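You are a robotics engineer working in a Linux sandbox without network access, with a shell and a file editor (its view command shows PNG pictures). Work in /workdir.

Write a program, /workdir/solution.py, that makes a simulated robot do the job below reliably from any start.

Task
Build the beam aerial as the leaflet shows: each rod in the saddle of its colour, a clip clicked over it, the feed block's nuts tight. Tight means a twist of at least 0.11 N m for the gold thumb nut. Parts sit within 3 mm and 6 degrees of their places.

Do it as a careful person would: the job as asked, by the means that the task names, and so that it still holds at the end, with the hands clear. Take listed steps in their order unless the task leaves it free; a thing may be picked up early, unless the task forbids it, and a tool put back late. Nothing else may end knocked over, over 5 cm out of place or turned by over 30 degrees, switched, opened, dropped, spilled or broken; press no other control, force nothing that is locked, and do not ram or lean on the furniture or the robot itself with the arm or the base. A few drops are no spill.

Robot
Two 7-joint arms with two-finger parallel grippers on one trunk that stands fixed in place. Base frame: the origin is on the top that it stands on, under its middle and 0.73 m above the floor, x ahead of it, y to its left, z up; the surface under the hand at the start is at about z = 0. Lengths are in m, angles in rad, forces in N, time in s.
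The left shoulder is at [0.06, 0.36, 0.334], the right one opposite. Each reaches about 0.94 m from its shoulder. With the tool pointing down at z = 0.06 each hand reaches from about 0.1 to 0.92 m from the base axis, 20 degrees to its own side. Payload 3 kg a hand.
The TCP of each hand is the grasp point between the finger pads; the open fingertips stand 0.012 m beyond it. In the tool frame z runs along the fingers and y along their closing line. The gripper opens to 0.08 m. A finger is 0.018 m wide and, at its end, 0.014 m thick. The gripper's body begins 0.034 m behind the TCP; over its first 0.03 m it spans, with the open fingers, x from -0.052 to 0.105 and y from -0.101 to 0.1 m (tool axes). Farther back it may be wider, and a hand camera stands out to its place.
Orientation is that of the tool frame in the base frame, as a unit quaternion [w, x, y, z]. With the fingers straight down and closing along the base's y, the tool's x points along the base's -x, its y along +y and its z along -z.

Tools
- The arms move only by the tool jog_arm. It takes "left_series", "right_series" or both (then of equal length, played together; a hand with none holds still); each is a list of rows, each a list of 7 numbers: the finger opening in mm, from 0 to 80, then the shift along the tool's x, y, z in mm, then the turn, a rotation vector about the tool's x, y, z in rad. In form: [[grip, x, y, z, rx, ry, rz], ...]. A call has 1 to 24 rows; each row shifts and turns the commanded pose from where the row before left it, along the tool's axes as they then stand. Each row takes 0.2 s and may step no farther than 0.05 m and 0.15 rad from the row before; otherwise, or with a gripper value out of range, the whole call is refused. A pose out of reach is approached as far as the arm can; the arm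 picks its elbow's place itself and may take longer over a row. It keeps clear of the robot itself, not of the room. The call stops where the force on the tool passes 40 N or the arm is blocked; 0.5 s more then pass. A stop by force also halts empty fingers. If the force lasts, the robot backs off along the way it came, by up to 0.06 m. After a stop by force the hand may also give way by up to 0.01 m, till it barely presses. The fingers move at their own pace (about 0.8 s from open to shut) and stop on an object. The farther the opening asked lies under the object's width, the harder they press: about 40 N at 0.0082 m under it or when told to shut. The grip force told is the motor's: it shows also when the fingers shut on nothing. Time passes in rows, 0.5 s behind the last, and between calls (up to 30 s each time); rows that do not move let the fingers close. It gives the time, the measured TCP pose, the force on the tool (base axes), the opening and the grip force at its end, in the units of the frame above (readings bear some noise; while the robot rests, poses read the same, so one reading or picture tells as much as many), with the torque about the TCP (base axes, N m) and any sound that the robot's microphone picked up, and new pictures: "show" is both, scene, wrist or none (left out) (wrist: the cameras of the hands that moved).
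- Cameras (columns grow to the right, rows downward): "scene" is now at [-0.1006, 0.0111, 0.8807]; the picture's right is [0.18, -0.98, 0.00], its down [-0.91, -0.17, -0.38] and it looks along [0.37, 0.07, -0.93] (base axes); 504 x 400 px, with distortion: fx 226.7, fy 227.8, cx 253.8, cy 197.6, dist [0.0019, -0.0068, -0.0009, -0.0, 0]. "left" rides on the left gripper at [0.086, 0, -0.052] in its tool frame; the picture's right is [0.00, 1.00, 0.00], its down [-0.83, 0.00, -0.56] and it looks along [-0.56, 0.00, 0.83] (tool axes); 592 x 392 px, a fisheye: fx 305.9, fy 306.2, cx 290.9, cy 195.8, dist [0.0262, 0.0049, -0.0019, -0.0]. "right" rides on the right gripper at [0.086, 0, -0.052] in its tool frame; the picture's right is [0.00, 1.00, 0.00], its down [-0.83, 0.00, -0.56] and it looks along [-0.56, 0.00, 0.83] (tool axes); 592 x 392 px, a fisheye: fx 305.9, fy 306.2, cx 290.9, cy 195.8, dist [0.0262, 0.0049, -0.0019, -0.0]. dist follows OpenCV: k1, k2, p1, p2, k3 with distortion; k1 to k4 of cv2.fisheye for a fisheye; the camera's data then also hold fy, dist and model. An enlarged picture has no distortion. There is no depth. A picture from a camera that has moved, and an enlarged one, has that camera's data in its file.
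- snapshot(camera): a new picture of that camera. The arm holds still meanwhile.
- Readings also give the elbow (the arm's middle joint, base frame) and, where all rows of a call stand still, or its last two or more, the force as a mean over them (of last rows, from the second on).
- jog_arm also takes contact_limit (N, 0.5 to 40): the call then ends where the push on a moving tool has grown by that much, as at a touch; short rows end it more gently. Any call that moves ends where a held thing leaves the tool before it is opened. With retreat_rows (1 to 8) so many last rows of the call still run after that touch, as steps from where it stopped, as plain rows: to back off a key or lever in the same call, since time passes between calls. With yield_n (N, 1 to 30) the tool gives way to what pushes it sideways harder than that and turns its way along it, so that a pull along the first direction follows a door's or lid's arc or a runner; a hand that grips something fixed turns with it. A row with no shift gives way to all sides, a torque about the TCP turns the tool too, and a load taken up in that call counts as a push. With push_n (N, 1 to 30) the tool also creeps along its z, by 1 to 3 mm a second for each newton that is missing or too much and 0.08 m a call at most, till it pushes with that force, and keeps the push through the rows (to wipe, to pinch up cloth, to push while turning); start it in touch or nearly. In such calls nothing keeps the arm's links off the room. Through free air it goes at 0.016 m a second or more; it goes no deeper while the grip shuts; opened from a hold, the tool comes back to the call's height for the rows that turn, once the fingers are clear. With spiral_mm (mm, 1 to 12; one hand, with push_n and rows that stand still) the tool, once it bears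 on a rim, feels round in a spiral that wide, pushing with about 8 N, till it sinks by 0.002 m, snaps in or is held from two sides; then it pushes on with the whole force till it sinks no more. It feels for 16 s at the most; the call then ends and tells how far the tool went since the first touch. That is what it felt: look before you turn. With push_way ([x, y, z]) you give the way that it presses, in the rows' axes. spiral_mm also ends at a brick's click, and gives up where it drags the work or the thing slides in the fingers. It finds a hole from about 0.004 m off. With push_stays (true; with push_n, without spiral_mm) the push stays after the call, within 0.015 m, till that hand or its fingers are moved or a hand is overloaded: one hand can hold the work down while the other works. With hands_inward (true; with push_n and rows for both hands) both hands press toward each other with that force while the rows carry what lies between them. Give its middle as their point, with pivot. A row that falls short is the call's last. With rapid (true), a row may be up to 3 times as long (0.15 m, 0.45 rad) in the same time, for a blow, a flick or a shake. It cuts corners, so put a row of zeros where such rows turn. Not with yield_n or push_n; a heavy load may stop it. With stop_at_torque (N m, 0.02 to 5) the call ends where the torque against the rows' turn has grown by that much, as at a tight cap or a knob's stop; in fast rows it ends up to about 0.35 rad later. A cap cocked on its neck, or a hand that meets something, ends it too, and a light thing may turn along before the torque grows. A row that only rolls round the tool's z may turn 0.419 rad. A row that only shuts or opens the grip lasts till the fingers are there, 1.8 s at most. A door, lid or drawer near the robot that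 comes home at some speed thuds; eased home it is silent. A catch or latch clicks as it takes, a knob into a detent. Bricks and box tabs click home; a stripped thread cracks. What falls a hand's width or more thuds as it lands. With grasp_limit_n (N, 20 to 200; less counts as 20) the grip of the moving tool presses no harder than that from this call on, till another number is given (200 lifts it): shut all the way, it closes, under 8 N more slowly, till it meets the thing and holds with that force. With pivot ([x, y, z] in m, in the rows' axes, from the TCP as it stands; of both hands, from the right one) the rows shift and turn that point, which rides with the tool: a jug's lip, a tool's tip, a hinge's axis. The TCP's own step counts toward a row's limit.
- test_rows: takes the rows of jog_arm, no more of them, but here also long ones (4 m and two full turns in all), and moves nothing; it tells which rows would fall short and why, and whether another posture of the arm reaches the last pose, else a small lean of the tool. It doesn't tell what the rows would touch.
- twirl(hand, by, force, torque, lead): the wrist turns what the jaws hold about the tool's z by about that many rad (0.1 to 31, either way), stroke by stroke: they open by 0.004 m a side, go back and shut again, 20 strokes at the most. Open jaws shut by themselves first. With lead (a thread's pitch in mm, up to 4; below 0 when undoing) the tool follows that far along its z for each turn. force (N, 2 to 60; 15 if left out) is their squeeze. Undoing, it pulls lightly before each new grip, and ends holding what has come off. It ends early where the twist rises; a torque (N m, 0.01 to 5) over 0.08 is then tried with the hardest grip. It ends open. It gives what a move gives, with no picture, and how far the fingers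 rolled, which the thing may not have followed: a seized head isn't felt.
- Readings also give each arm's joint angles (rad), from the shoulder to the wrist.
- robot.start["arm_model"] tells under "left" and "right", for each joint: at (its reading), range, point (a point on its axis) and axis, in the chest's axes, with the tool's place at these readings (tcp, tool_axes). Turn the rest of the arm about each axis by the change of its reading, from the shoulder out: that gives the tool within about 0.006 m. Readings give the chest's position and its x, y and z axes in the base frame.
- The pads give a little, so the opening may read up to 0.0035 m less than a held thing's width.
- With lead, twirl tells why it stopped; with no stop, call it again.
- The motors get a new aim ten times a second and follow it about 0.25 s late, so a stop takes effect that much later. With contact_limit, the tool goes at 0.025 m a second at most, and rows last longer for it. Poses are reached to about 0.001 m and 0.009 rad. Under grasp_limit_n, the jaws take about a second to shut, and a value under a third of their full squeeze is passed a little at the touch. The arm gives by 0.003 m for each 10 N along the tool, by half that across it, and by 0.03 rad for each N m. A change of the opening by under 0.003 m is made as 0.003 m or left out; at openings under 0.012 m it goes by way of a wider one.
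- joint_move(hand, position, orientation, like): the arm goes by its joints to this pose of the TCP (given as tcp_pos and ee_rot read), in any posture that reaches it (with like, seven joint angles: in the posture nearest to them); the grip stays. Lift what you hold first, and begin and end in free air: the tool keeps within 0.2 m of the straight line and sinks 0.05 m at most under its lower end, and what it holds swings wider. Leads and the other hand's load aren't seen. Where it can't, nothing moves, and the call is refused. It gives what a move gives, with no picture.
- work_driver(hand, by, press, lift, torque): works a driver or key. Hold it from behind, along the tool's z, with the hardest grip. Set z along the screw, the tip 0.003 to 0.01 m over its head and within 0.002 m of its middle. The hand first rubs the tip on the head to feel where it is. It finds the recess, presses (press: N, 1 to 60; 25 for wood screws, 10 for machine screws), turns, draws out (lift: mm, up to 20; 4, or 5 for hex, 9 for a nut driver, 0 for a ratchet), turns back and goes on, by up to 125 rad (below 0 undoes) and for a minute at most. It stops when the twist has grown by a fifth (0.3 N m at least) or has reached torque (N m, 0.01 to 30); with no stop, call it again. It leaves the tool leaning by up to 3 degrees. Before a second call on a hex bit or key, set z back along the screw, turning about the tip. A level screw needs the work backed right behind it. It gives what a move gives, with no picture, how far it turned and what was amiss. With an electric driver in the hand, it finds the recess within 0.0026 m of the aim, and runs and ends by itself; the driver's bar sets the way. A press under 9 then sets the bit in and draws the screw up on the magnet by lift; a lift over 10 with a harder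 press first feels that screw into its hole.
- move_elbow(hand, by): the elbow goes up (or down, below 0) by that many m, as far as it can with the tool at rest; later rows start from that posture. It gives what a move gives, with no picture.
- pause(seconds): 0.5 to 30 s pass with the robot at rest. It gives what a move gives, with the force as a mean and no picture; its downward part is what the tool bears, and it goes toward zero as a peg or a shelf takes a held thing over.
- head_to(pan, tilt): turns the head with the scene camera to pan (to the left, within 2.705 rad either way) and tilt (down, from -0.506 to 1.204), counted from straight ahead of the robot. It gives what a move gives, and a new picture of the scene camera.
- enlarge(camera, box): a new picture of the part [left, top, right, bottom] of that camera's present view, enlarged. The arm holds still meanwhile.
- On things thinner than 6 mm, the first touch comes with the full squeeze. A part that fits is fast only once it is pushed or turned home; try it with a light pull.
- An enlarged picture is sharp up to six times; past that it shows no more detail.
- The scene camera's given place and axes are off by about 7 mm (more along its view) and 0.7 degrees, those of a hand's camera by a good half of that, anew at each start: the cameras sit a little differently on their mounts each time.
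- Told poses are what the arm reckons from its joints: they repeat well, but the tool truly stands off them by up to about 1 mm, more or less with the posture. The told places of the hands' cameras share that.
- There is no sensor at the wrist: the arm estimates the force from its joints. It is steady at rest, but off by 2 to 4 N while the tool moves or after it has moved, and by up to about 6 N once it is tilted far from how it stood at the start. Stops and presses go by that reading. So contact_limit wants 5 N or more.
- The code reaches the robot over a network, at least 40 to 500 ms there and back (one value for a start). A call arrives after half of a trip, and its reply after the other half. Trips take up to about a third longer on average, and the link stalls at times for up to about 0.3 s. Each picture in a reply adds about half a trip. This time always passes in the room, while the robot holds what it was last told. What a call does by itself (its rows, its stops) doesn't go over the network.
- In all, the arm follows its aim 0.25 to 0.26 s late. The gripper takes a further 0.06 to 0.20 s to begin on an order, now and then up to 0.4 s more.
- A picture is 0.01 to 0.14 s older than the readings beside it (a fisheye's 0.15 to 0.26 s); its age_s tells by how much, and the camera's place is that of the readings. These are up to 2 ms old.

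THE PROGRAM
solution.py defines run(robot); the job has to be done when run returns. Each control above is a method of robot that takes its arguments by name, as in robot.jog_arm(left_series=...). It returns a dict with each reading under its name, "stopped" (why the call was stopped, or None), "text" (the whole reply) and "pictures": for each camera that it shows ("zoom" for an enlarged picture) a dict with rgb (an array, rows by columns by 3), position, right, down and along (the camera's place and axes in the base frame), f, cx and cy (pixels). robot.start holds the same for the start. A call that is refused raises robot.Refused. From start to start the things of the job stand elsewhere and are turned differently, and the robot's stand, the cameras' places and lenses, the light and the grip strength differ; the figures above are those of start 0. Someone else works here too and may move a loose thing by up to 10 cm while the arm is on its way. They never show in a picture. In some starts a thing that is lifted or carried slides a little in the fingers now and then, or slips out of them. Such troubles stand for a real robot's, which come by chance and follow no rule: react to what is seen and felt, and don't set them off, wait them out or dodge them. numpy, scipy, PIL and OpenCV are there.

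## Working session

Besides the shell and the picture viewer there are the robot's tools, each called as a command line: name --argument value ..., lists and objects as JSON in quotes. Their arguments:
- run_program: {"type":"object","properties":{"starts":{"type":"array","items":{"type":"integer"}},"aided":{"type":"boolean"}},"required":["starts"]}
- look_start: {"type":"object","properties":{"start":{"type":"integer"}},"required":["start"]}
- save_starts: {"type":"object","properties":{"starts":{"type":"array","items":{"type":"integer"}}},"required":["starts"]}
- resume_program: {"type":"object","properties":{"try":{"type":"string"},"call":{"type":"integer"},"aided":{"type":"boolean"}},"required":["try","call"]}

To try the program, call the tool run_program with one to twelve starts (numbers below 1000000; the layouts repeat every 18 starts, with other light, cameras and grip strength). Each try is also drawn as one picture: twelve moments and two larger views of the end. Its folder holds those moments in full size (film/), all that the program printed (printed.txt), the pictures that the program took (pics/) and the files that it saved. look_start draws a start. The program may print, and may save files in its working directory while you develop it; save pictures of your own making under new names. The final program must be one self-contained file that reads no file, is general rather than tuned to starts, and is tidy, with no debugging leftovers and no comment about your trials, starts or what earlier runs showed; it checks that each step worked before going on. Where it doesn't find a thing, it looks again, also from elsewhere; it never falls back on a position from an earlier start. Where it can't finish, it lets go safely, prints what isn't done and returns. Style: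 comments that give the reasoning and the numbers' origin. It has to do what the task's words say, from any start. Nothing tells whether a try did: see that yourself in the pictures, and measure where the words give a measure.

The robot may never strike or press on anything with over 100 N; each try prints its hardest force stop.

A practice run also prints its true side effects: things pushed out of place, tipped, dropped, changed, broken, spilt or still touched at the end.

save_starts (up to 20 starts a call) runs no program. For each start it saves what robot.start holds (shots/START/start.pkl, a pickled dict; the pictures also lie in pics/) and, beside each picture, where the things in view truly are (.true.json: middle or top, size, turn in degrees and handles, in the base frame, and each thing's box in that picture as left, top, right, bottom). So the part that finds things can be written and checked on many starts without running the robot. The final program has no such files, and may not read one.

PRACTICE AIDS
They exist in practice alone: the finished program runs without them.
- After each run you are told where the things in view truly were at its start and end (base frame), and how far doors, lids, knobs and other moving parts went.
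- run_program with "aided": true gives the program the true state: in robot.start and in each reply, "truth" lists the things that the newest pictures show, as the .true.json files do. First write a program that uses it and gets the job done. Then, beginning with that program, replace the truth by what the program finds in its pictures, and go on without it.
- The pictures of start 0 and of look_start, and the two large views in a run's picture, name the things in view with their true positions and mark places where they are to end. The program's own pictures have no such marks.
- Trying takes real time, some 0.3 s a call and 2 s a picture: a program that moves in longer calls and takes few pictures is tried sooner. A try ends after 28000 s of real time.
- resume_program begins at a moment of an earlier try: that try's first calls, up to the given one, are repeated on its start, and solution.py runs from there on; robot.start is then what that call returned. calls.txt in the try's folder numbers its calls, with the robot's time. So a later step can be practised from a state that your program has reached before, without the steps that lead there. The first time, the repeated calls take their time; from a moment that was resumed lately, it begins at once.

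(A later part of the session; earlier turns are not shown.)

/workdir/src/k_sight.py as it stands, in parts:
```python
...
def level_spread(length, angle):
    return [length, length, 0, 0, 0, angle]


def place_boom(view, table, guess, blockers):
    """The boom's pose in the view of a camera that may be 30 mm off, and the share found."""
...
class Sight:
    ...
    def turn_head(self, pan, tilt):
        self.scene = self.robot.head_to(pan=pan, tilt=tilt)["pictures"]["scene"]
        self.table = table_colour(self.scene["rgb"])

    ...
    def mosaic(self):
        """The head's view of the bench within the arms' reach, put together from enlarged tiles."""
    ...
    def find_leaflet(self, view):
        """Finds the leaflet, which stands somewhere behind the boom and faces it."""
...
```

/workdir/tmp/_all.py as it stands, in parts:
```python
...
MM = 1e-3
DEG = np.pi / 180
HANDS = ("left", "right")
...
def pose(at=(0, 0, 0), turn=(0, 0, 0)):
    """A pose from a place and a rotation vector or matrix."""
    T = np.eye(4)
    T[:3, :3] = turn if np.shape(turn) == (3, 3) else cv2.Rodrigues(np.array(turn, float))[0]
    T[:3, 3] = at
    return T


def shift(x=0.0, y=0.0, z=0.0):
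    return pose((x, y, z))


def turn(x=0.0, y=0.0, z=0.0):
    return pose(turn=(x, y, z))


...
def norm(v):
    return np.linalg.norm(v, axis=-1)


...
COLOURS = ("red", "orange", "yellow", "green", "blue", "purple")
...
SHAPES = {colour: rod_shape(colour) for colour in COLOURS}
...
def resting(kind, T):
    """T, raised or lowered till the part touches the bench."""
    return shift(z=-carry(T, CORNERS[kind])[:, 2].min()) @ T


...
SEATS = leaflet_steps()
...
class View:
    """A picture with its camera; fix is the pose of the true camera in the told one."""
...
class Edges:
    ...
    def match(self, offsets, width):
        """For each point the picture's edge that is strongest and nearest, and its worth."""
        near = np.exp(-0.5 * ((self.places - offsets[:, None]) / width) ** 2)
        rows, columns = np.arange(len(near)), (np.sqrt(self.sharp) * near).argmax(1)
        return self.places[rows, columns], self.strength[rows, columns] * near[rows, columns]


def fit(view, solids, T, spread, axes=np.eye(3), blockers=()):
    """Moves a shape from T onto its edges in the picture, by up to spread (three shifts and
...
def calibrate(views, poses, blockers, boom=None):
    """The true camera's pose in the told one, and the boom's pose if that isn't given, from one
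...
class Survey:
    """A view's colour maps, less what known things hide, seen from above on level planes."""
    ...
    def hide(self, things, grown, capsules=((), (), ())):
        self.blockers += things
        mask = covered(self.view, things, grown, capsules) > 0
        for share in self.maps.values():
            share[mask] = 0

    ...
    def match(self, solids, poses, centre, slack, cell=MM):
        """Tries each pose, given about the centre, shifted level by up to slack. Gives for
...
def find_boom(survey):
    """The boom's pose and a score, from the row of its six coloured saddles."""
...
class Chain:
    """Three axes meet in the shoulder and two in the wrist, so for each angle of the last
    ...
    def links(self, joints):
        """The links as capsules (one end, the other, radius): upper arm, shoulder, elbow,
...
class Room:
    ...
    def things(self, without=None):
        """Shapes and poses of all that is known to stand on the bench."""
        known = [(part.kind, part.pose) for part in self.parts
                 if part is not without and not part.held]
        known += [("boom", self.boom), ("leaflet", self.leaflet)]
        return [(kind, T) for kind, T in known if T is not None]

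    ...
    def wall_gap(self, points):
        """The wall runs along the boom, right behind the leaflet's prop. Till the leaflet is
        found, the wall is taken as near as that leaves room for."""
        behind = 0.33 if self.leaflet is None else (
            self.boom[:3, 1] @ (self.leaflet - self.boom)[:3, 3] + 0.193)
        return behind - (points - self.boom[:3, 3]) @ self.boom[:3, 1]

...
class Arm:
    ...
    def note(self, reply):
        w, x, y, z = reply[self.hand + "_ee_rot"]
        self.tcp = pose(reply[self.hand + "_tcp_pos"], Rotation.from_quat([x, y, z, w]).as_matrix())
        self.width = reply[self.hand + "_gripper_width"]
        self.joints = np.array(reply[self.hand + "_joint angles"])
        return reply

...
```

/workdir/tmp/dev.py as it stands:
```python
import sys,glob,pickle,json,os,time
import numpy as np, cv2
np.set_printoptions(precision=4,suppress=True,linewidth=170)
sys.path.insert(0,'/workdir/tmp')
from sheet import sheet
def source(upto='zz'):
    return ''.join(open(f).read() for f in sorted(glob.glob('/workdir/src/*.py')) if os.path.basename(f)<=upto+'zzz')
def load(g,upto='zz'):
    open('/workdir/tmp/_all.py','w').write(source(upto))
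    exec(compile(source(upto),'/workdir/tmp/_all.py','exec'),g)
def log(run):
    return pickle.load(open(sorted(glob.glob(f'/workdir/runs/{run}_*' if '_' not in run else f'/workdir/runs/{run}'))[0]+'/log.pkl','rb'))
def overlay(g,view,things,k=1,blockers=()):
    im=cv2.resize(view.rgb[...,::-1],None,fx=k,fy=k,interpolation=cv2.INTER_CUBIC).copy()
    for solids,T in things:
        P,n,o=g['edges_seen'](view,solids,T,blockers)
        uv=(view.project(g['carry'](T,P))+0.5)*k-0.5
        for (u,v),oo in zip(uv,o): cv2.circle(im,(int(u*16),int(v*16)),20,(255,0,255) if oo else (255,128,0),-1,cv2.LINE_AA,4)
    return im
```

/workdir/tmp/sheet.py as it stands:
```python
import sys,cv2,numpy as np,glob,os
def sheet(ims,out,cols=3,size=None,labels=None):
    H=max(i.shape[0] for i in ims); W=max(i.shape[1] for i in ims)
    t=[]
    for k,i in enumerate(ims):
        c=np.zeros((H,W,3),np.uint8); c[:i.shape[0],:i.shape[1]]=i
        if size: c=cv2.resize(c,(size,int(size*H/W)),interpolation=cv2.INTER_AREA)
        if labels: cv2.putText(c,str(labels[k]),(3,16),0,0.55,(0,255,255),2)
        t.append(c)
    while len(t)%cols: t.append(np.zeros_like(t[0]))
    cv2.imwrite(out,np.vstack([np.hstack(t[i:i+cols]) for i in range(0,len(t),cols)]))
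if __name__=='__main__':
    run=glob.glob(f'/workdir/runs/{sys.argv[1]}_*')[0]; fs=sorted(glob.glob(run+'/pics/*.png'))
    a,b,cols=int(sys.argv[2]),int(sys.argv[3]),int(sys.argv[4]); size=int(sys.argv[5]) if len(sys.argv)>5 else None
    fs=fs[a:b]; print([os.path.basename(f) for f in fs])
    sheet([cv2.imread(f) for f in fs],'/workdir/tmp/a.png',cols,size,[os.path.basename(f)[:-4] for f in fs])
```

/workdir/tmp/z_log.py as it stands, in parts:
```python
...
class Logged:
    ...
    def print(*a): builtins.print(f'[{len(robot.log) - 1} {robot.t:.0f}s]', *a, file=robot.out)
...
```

```bash
cd /workdir; export OMP_NUM_THREADS=1 OPENBLAS_NUM_THREADS=1; ls runs/016_start216/pics | grep png | tr '\n' ' '; ls runs/016_start229/pics | grep png | tr '\n' ' '; cat >> tmp/dev.py <<'EOF'
class Replay:
    """Gives back the logged replies of a run, in order."""
    class Refused(Exception): pass
    def __init__(s,run):
        s.dir=sorted(glob.glob(f'/workdir/runs/{run}*'))[0]; s.log=pickle.load(open(s.dir+'/log.pkl','rb')); s.k=0; s.start=s.reply(0)
    def reply(s,k):
        r=s.log[k][2]
        if isinstance(r,str): raise s.Refused(r)
        r=dict(r)
        if r.get('pictures'):
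            r['pictures']={c:dict(p,rgb=s.rgb(k,c)) for c,p in r['pictures'].items()}
        return r
    def rgb(s,k,c):
        return cv2.imread(f'{s.dir}/pics/{k:03d}_{c}.png')[...,::-1].copy()
    def seek(s,name,after=0,**kw):
        s.k=next(k for k,(n,a,r) in enumerate(s.log) if k>after and n==name and all(a.get(x)==y for x,y in kw.items()))-1
    def __getattr__(s,name):
        def call(**kw):
            s.k+=1
            if s.k>=len(s.log): raise EOFError('end of log')
            assert s.log[s.k][0]==name,(s.k,name,s.log[s.k][0])
            return s.reply(s.k)
        return call
EOF
cat > tmp/t14.py <<'EOF'
import sys; sys.path.insert(0,'/workdir/tmp')
from dev import *
load(globals(),'k')
LAY=pickle.load(open('tmp/layouts.pkl','rb'))
def stage1(n):
    robot=Replay(f'016_start{n}'); st=robot.start
    chest=pose(st['chest position'],np.array(st['chest axes']).T)
    room=Room({h:Chain(st['arm_model'][h],chest) for h in HANDS})
    arms=[Arm(robot,h,room) for h in HANDS]; arms[0].other,arms[1].other=arms[1],arms[0]
    sight=Sight(robot,room,arms); robot.seek('head_to'); k=robot.k+1
    sight.turn_head(0,1.2)
    for a in arms: a.note(robot.log[k][2])
    view=View(sight.scene); room.boom=find_boom(Survey(view,sight.table))[1]
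    room.leaflet,score,share=sight.find_leaflet(view)
    m=sight.mosaic()
    return robot,room,arms,sight,m
if __name__=='__main__':
    ims=[]
    for n in map(int,sys.argv[1:]):
        t=time.time(); robot,room,arms,sight,m=stage1(n); print(time.time()-t); ims.append(m.rgb[...,::-1])
    w=max(i.shape[1] for i in ims)
    cv2.imwrite('tmp/a.png',np.vstack([np.pad(i,((0,0),(0,w-i.shape[1]),(0,0))) for i in ims]))
EOF
python3 tmp/t14.py 216 227
```

```text
000_left.png 000_right.png 000_scene.png 005_scene.png 006_zoom.png 007_zoom.png 008_zoom.png 009_zoom.png 010_zoom.png 011_zoom.png 012_zoom.png 013_zoom.png 016_zoom.png 018_zoom.png 021_zoom.png 023_zoom.png 024_left.png 028_zoom.png 031_zoom.png 033_zoom.png 036_zoom.png 037_right.png 000_left.png 000_right.png 000_scene.png 002_scene.png 003_zoom.png 004_zoom.png 005_zoom.png 006_zoom.png 007_zoom.png 008_zoom.png 009_zoom.png 010_zoom.png 014_zoom.png 017_zoom.png 018_left.png [ WARN:0@1.069] global loadsave.cpp:275 findDecoder imread_('/workdir/runs/016_start216/pics/004_scene.png'): can't open/read file: check file path/integrity
Traceback (most recent call last):
  File "/workdir/tmp/t14.py", line 20, in <module>
    t=time.time(); robot,room,arms,sight,m=stage1(n); print(time.time()-t); ims.append(m.rgb[...,::-1])
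                                           ~~~~~~^^^
  File "/workdir/tmp/t14.py", line 11, in stage1
    sight.turn_head(0,1.2)
    ~~~~~~~~~~~~~~~^^^^^^^
  File "/workdir/tmp/_all.py", line 1443, in turn_head
    self.scene = self.robot.head_to(pan=pan, tilt=tilt)["pictures"]["scene"]
                 ~~~~~~~~~~~~~~~~~~^^^^^^^^^^^^^^^^^^^^
  File "/workdir/tmp/dev.py", line 41, in call
    return s.reply(s.k)
           ~~~~~~~^^^^^
  File "/workdir/tmp/dev.py", line 30, in reply
    r['pictures']={c:dict(p,rgb=s.rgb(k,c)) for c,p in r['pictures'].items()}
                                ~~~~~^^^^^
  File "/workdir/tmp/dev.py", line 33, in rgb
    return cv2.imread(f'{s.dir}/pics/{k:03d}_{c}.png')[...,::-1].copy()
           ~~~~~~~~~~~~~~~~~~~~~~~~~~~~~~~~~~~~~~~~~~~^^^^^^^^^^
TypeError: 'NoneType' object is not subscriptable
```

View /workdir/tmp/a.png

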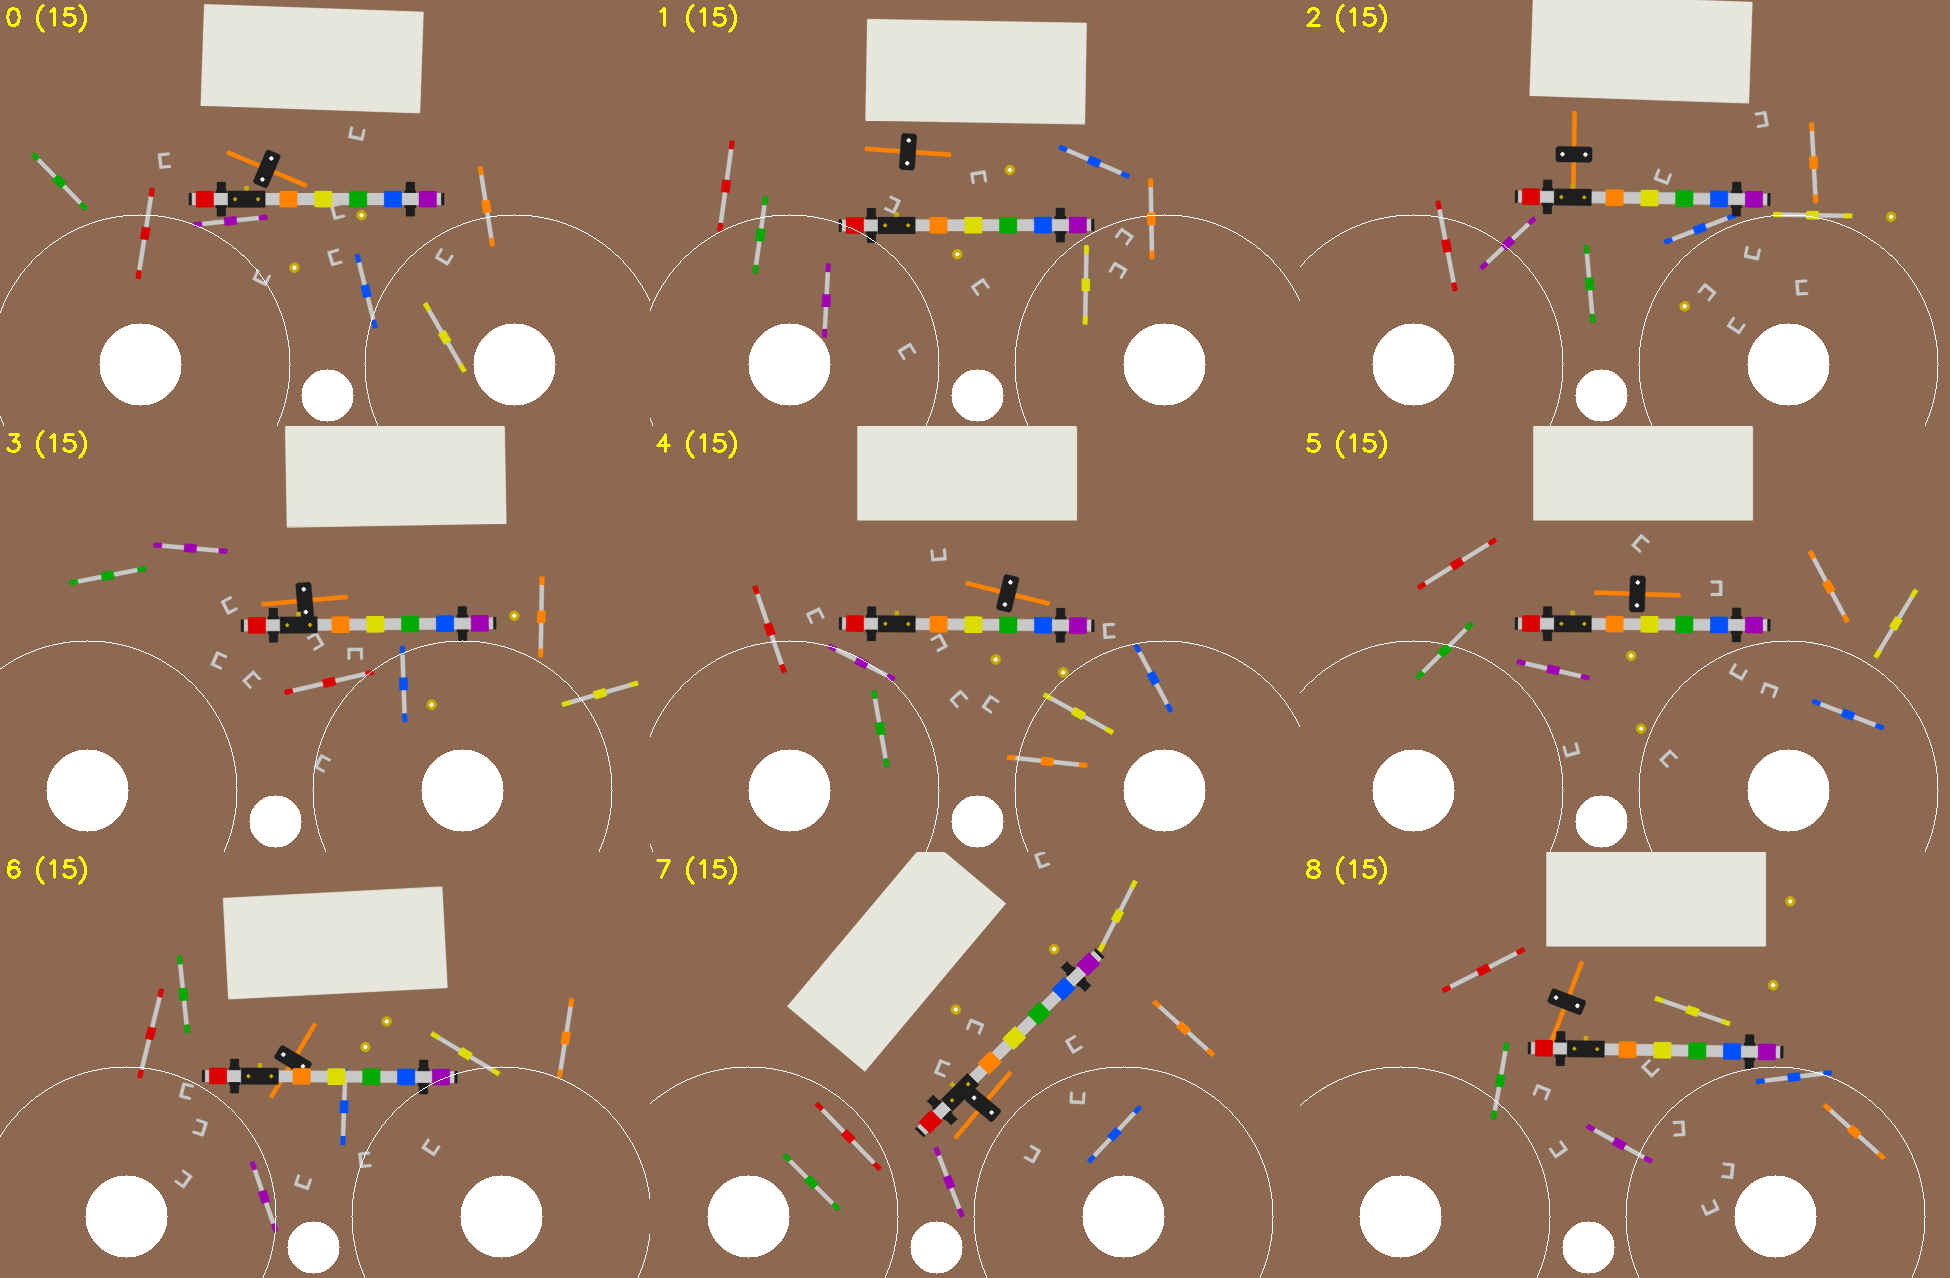

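```bash
cd /workdir; export OMP_NUM_THREADS=1 OPENBLAS_NUM_THREADS=1; python3 - <<'EOF'
p='tmp/dev.py'; s=open(p).read()
s=s.replace("s.k=0; s.start=s.reply(0)","s.k=0\n        nums=sorted({int(os.path.basename(f).split('_')[0]) for f in glob.glob(s.dir+'/pics/*.png')})\n        s.num=dict(zip([k for k,(n,a,r) in enumerate(s.log) if not isinstance(r,str) and r.get('pictures')],nums)); s.start=s.reply(0)")
s=s.replace("{k:03d}_{c}.png","{s.num[k]:03d}_{c}.png")
open(p,'w').write(s)
EOF
python3 tmp/t14.py 216 227 && ls -la tmp/a.png
```

```text
0.49993062019348145
0.4046788215637207
-rw-r--r-- 1 agent agent 3243030 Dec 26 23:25 tmp/a.png
```

View /workdir/tmp/a.png

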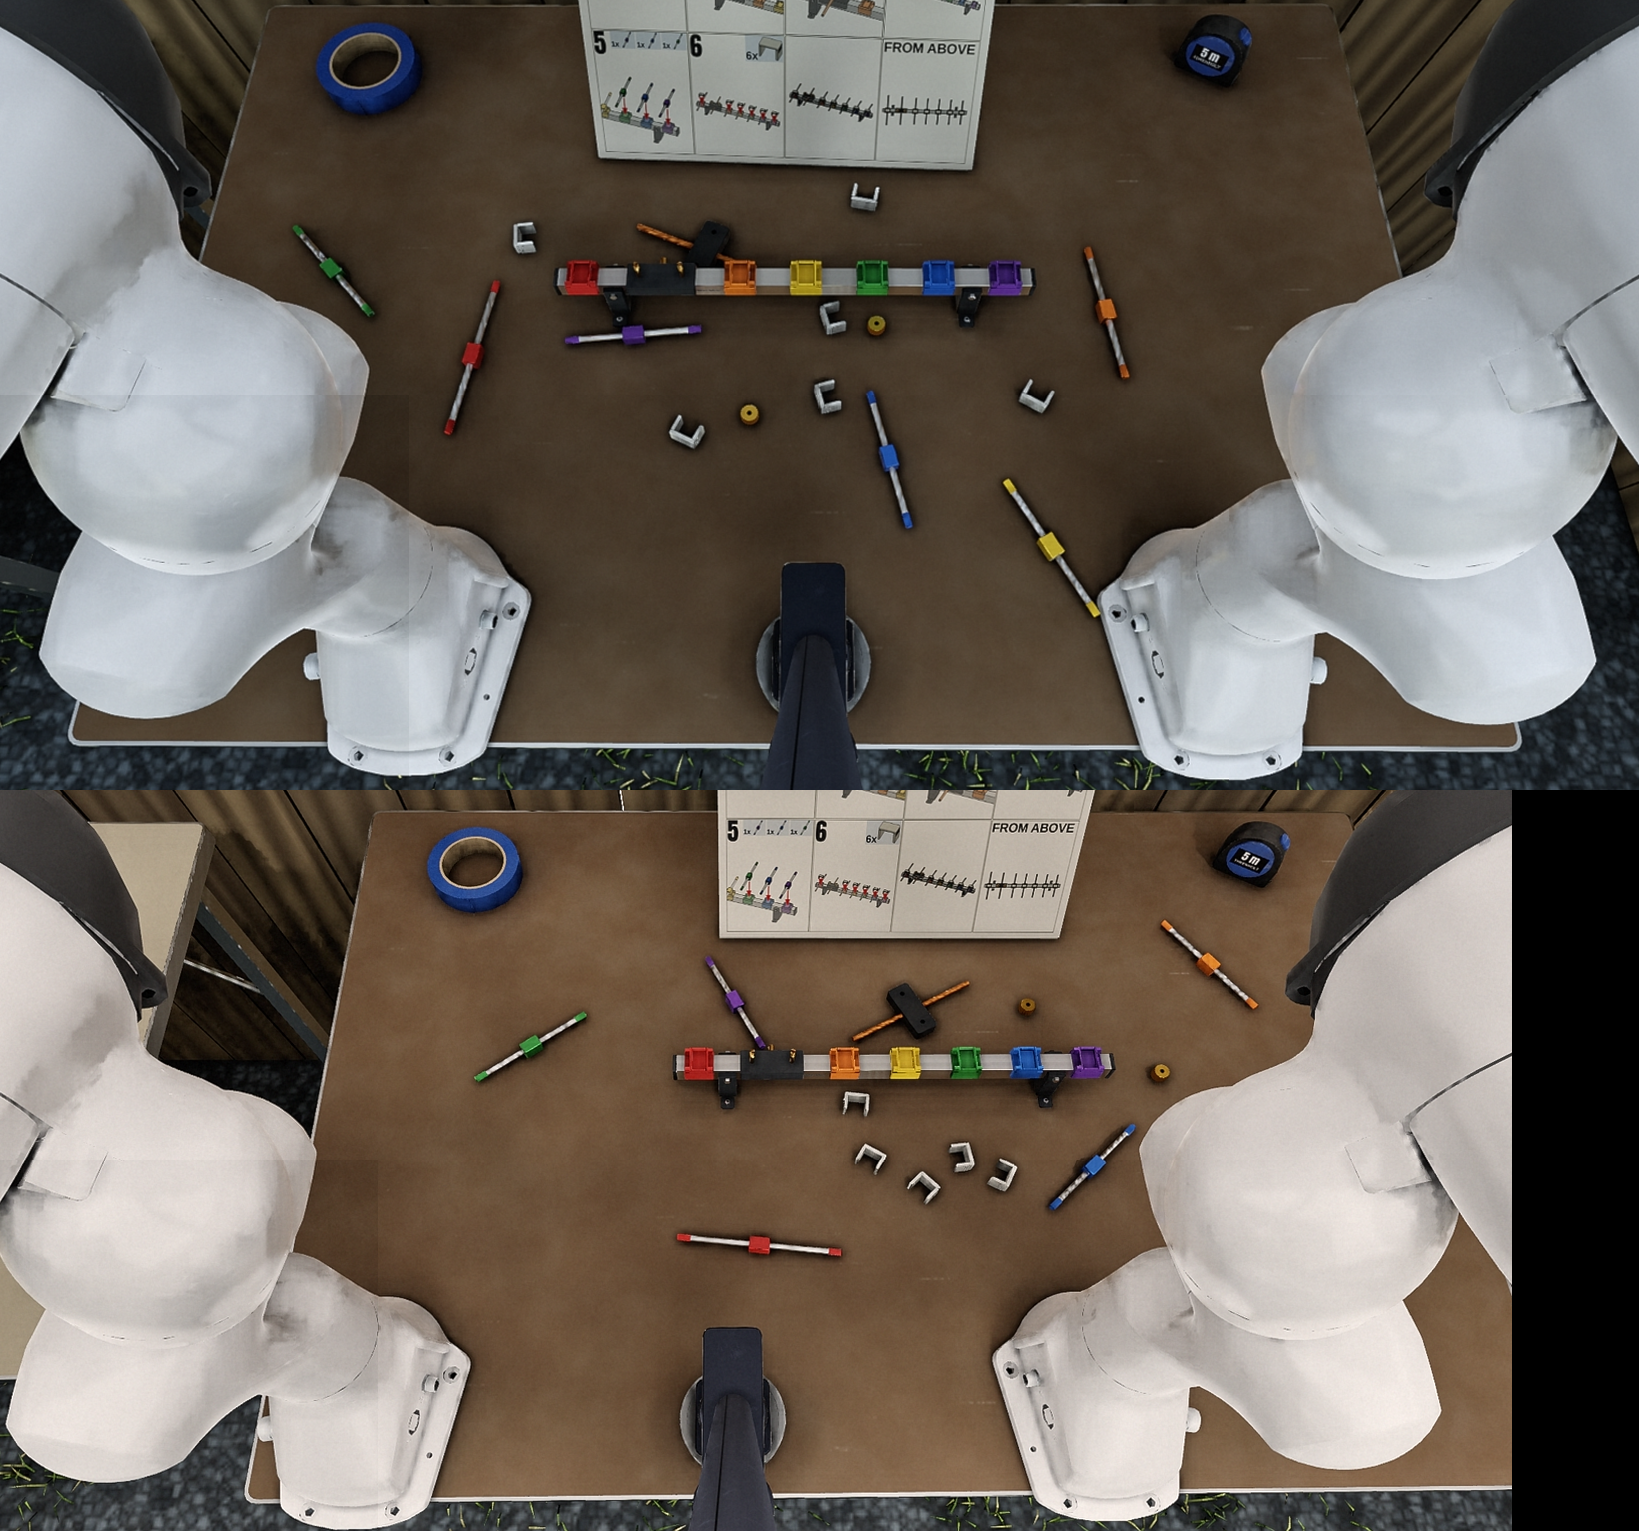

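```bash
cd /workdir; export OMP_NUM_THREADS=1 OPENBLAS_NUM_THREADS=1; cat > tmp/det.py <<'EOF'
def lying(kind):
    """The ways a part can lie on the bench, each at the yaws that look different."""
    if kind == "clip":  # on its side, its legs, its back or one leg
        ways = [(turn(x=90 * DEG), 360, 15), (turn(), 180, 15), (turn(x=np.pi), 180, 15), (turn(y=90 * DEG), 360, 15)]
    elif kind == "nut":
        ways = [(turn(), 1, 1), (turn(x=np.pi), 1, 1), (turn(x=90 * DEG), 360, 20)]
    else:
        ways = [(turn(), 180, 4)]
    return [[resting(kind, turn(z=yaw * DEG) @ T) for yaw in range(0, span, step)] for T, span, step in ways]

LYING = {kind: lying(kind) for kind in dict.fromkeys(seat.kind for seat in SEATS)}
MARKS = {"block": ("black", 0.03), "nut": ("gold", 0.016), "clip": ("pale", 0.024), **{colour: (colour, 0.016) for colour in COLOURS}}
EOF
cat > tmp/t15.py <<'EOF'
from t14 import *
exec(open('tmp/det.py').read())
def capsules(room,arms):
    return [np.concatenate(c) for c in zip(room.trunk,*[a.chain.links(a.joints) for a in arms])]
for n in map(int,sys.argv[1:]):
    robot,room,arms,sight,m=stage1(n); L=LAY[n%18]
    t=time.time(); T,share=place_boom(m,sight.table,L['boom'],[])
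    sight.fix,_=calibrate([m],[T],[[]],L['boom']); m=View(m.picture,sight.fix); room.boom=L['boom']
    room.leaflet,sc,sh=sight.find_leaflet(m)
    print(n,'boom',round(share,2),sight.fix[:3,3],'leaf',((room.leaflet-L['leaflet']@shift(y=-0.095))[:3,3]/MM).round(),round(sh,2),round(time.time()-t,1))
    sv=Survey(m,sight.table); sv.hide([(SHAPES[k],T) for k,T in room.things()],2*MM); sv.hide([],5*MM,capsules(room,arms))
    for kind in ('block',*COLOURS,'nut','clip'):
        stuff,size=MARKS[kind]; t=time.time()
        blobs=[b for b in sv.blobs(stuff,0.01,size) if room.wall_gap(b)>0.01 and norm(b)<0.9 and b[0]>-0.08]
        res=[]
        for b in blobs[:25]:
            sc,T=sv.match(SHAPES[kind],sum(LYING[kind],[]),b*[1,1,0],0.012 if kind in('block','clip') else 0.006)[0]
            T2,q=fit(m,SHAPES[kind],T,level_spread(3*MM,0 if kind=='nut' else 4*DEG if kind!='clip' else 12*DEG),blockers=sv.blockers)
            d=min([norm((T2-P)[:2,3]) for k,P in L['parts'] if k==kind]+[9])
            res.append((sc,q,d,T2))
        res.sort(key=lambda r:-r[0])
        print('  ',kind,len(blobs),f'{time.time()-t:.1f}s',' '.join(f"{'*' if d<0.012 else ''}{sc:.2f}/{q:.2f}"+(f'({d/MM:.0f},{T[2,2]:.0f})' if d<0.012 else '') for sc,q,d,T in res[:{'clip':10,'nut':5}.get(kind,3)]))
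        sv.hide([(SHAPES[kind],T) for sc,q,d,T in res if d<0.012],2.5*MM)
    if n==int(sys.argv[1]): cv2.imwrite('tmp/a.png',cv2.resize(m.rgb[...,::-1]*(0.4+0.6*sv.maps['seen'][...,None]),None,fx=.6,fy=.6))
EOF
python3 tmp/t15.py 216 227 222 2>&1 | cut -c1-200
```

```text
[ WARN:0@6.337] global loadsave.cpp:1063 imwrite_ Unsupported depth image for selected encoder is fallbacked to CV_8U.
216 boom 0.72 [ 0.0003  0.0029 -0.0004] leaf [-28.  12.   0.] 0.31 0.5
   block 9 0.7s *0.70/0.83(2,1) 0.29/0.14 0.21/0.35
   red 3 0.3s *0.69/0.94(3,1) 0.28/0.40 0.23/0.45
   orange 11 0.8s *0.56/0.93(2,1) 0.31/0.41 0.30/0.92
   yellow 4 0.3s *0.77/0.92(2,1) 0.43/0.42 0.28/0.34
   green 3 0.2s 0.20/0.18 0.19/0.52 0.10/0.29
   blue 6 0.4s *0.79/0.94(2,1) 0.29/0.32 0.26/0.34
   purple 3 0.2s *0.74/0.92(3,1) 0.28/0.36 0.25/0.35
   nut 2 0.1s *0.61/0.85(2,0) *0.61/0.79(1,-1)
   clip 26 1.0s *0.89/0.75(6,-1) *0.84/0.84(2,0) *0.83/0.85(2,0) *0.82/0.95(2,0) *0.78/0.84(2,0) *0.71/0.83(2,0) 0.62/0.51 0.56/0.32 0.53/0.49 0.50/0.47
227 boom 0.73 [ 0.0056  0.0004 -0.0022] leaf [-80.  33.   0.] 0.25 0.5
   block 9 0.8s *0.64/0.88(0,1) 0.30/0.27 0.27/0.22
   red 3 0.3s *0.63/0.92(2,1) 0.27/0.35 0.26/0.38
   orange 11 0.8s *0.63/0.90(1,1) 0.35/0.26 0.25/0.33
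   yellow 0 0.0s 
   green 5 0.4s *0.83/0.90(3,1) 0.27/0.34 0.27/0.42
   blue 2 0.2s *0.69/0.92(1,1) 0.27/0.35
   purple 2 0.2s *0.73/0.90(1,1) 0.42/0.56
   nut 4 0.1s *0.73/0.77(1,0) 0.23/0.31 0.17/0.48 0.13/0.54
   clip 15 0.6s *0.86/0.92(1,0) *0.78/0.81(1,0) *0.78/0.91(1,0) *0.76/0.84(1,0) *0.76/0.92(1,0) 0.53/0.36 0.47/0.38 0.43/0.35 0.33/0.31 0.30/0.14
222 boom 0.7 [-0.0005 -0.003  -0.0034] leaf [-47.  -8.   0.] 0.24 0.6
   block 6 0.5s *0.33/0.61(2,1) 0.25/0.18 0.23/0.16
   red 3 0.3s *0.73/0.92(2,1) 0.25/0.34 0.23/0.37
   orange 8 0.6s 0.30/0.22 0.25/0.37 0.24/0.23
   yellow 4 0.3s *0.74/0.93(1,1) 0.27/0.36 0.26/0.36
   green 7 0.5s *0.71/0.90(2,1) 0.27/0.33 0.19/0.31
   blue 2 0.2s *0.77/0.90(1,1) 0.28/0.34
   purple 3 0.2s *0.81/0.91(1,1) 0.35/0.44 0.31/0.34
   nut 4 0.1s *0.79/0.63(4,0) *0.64/0.71(2,-1) 0.36/0.52 0.28/0.46
   clip 16 0.6s *0.85/0.89(1,0) *0.82/0.95(2,0) *0.82/0.92(1,0) *0.81/0.95(1,0) *0.79/0.89(1,0) *0.76/0.84(1,0) 0.67/0.42 0.66/0.36 0.43/0.35 0.37/0.40
```

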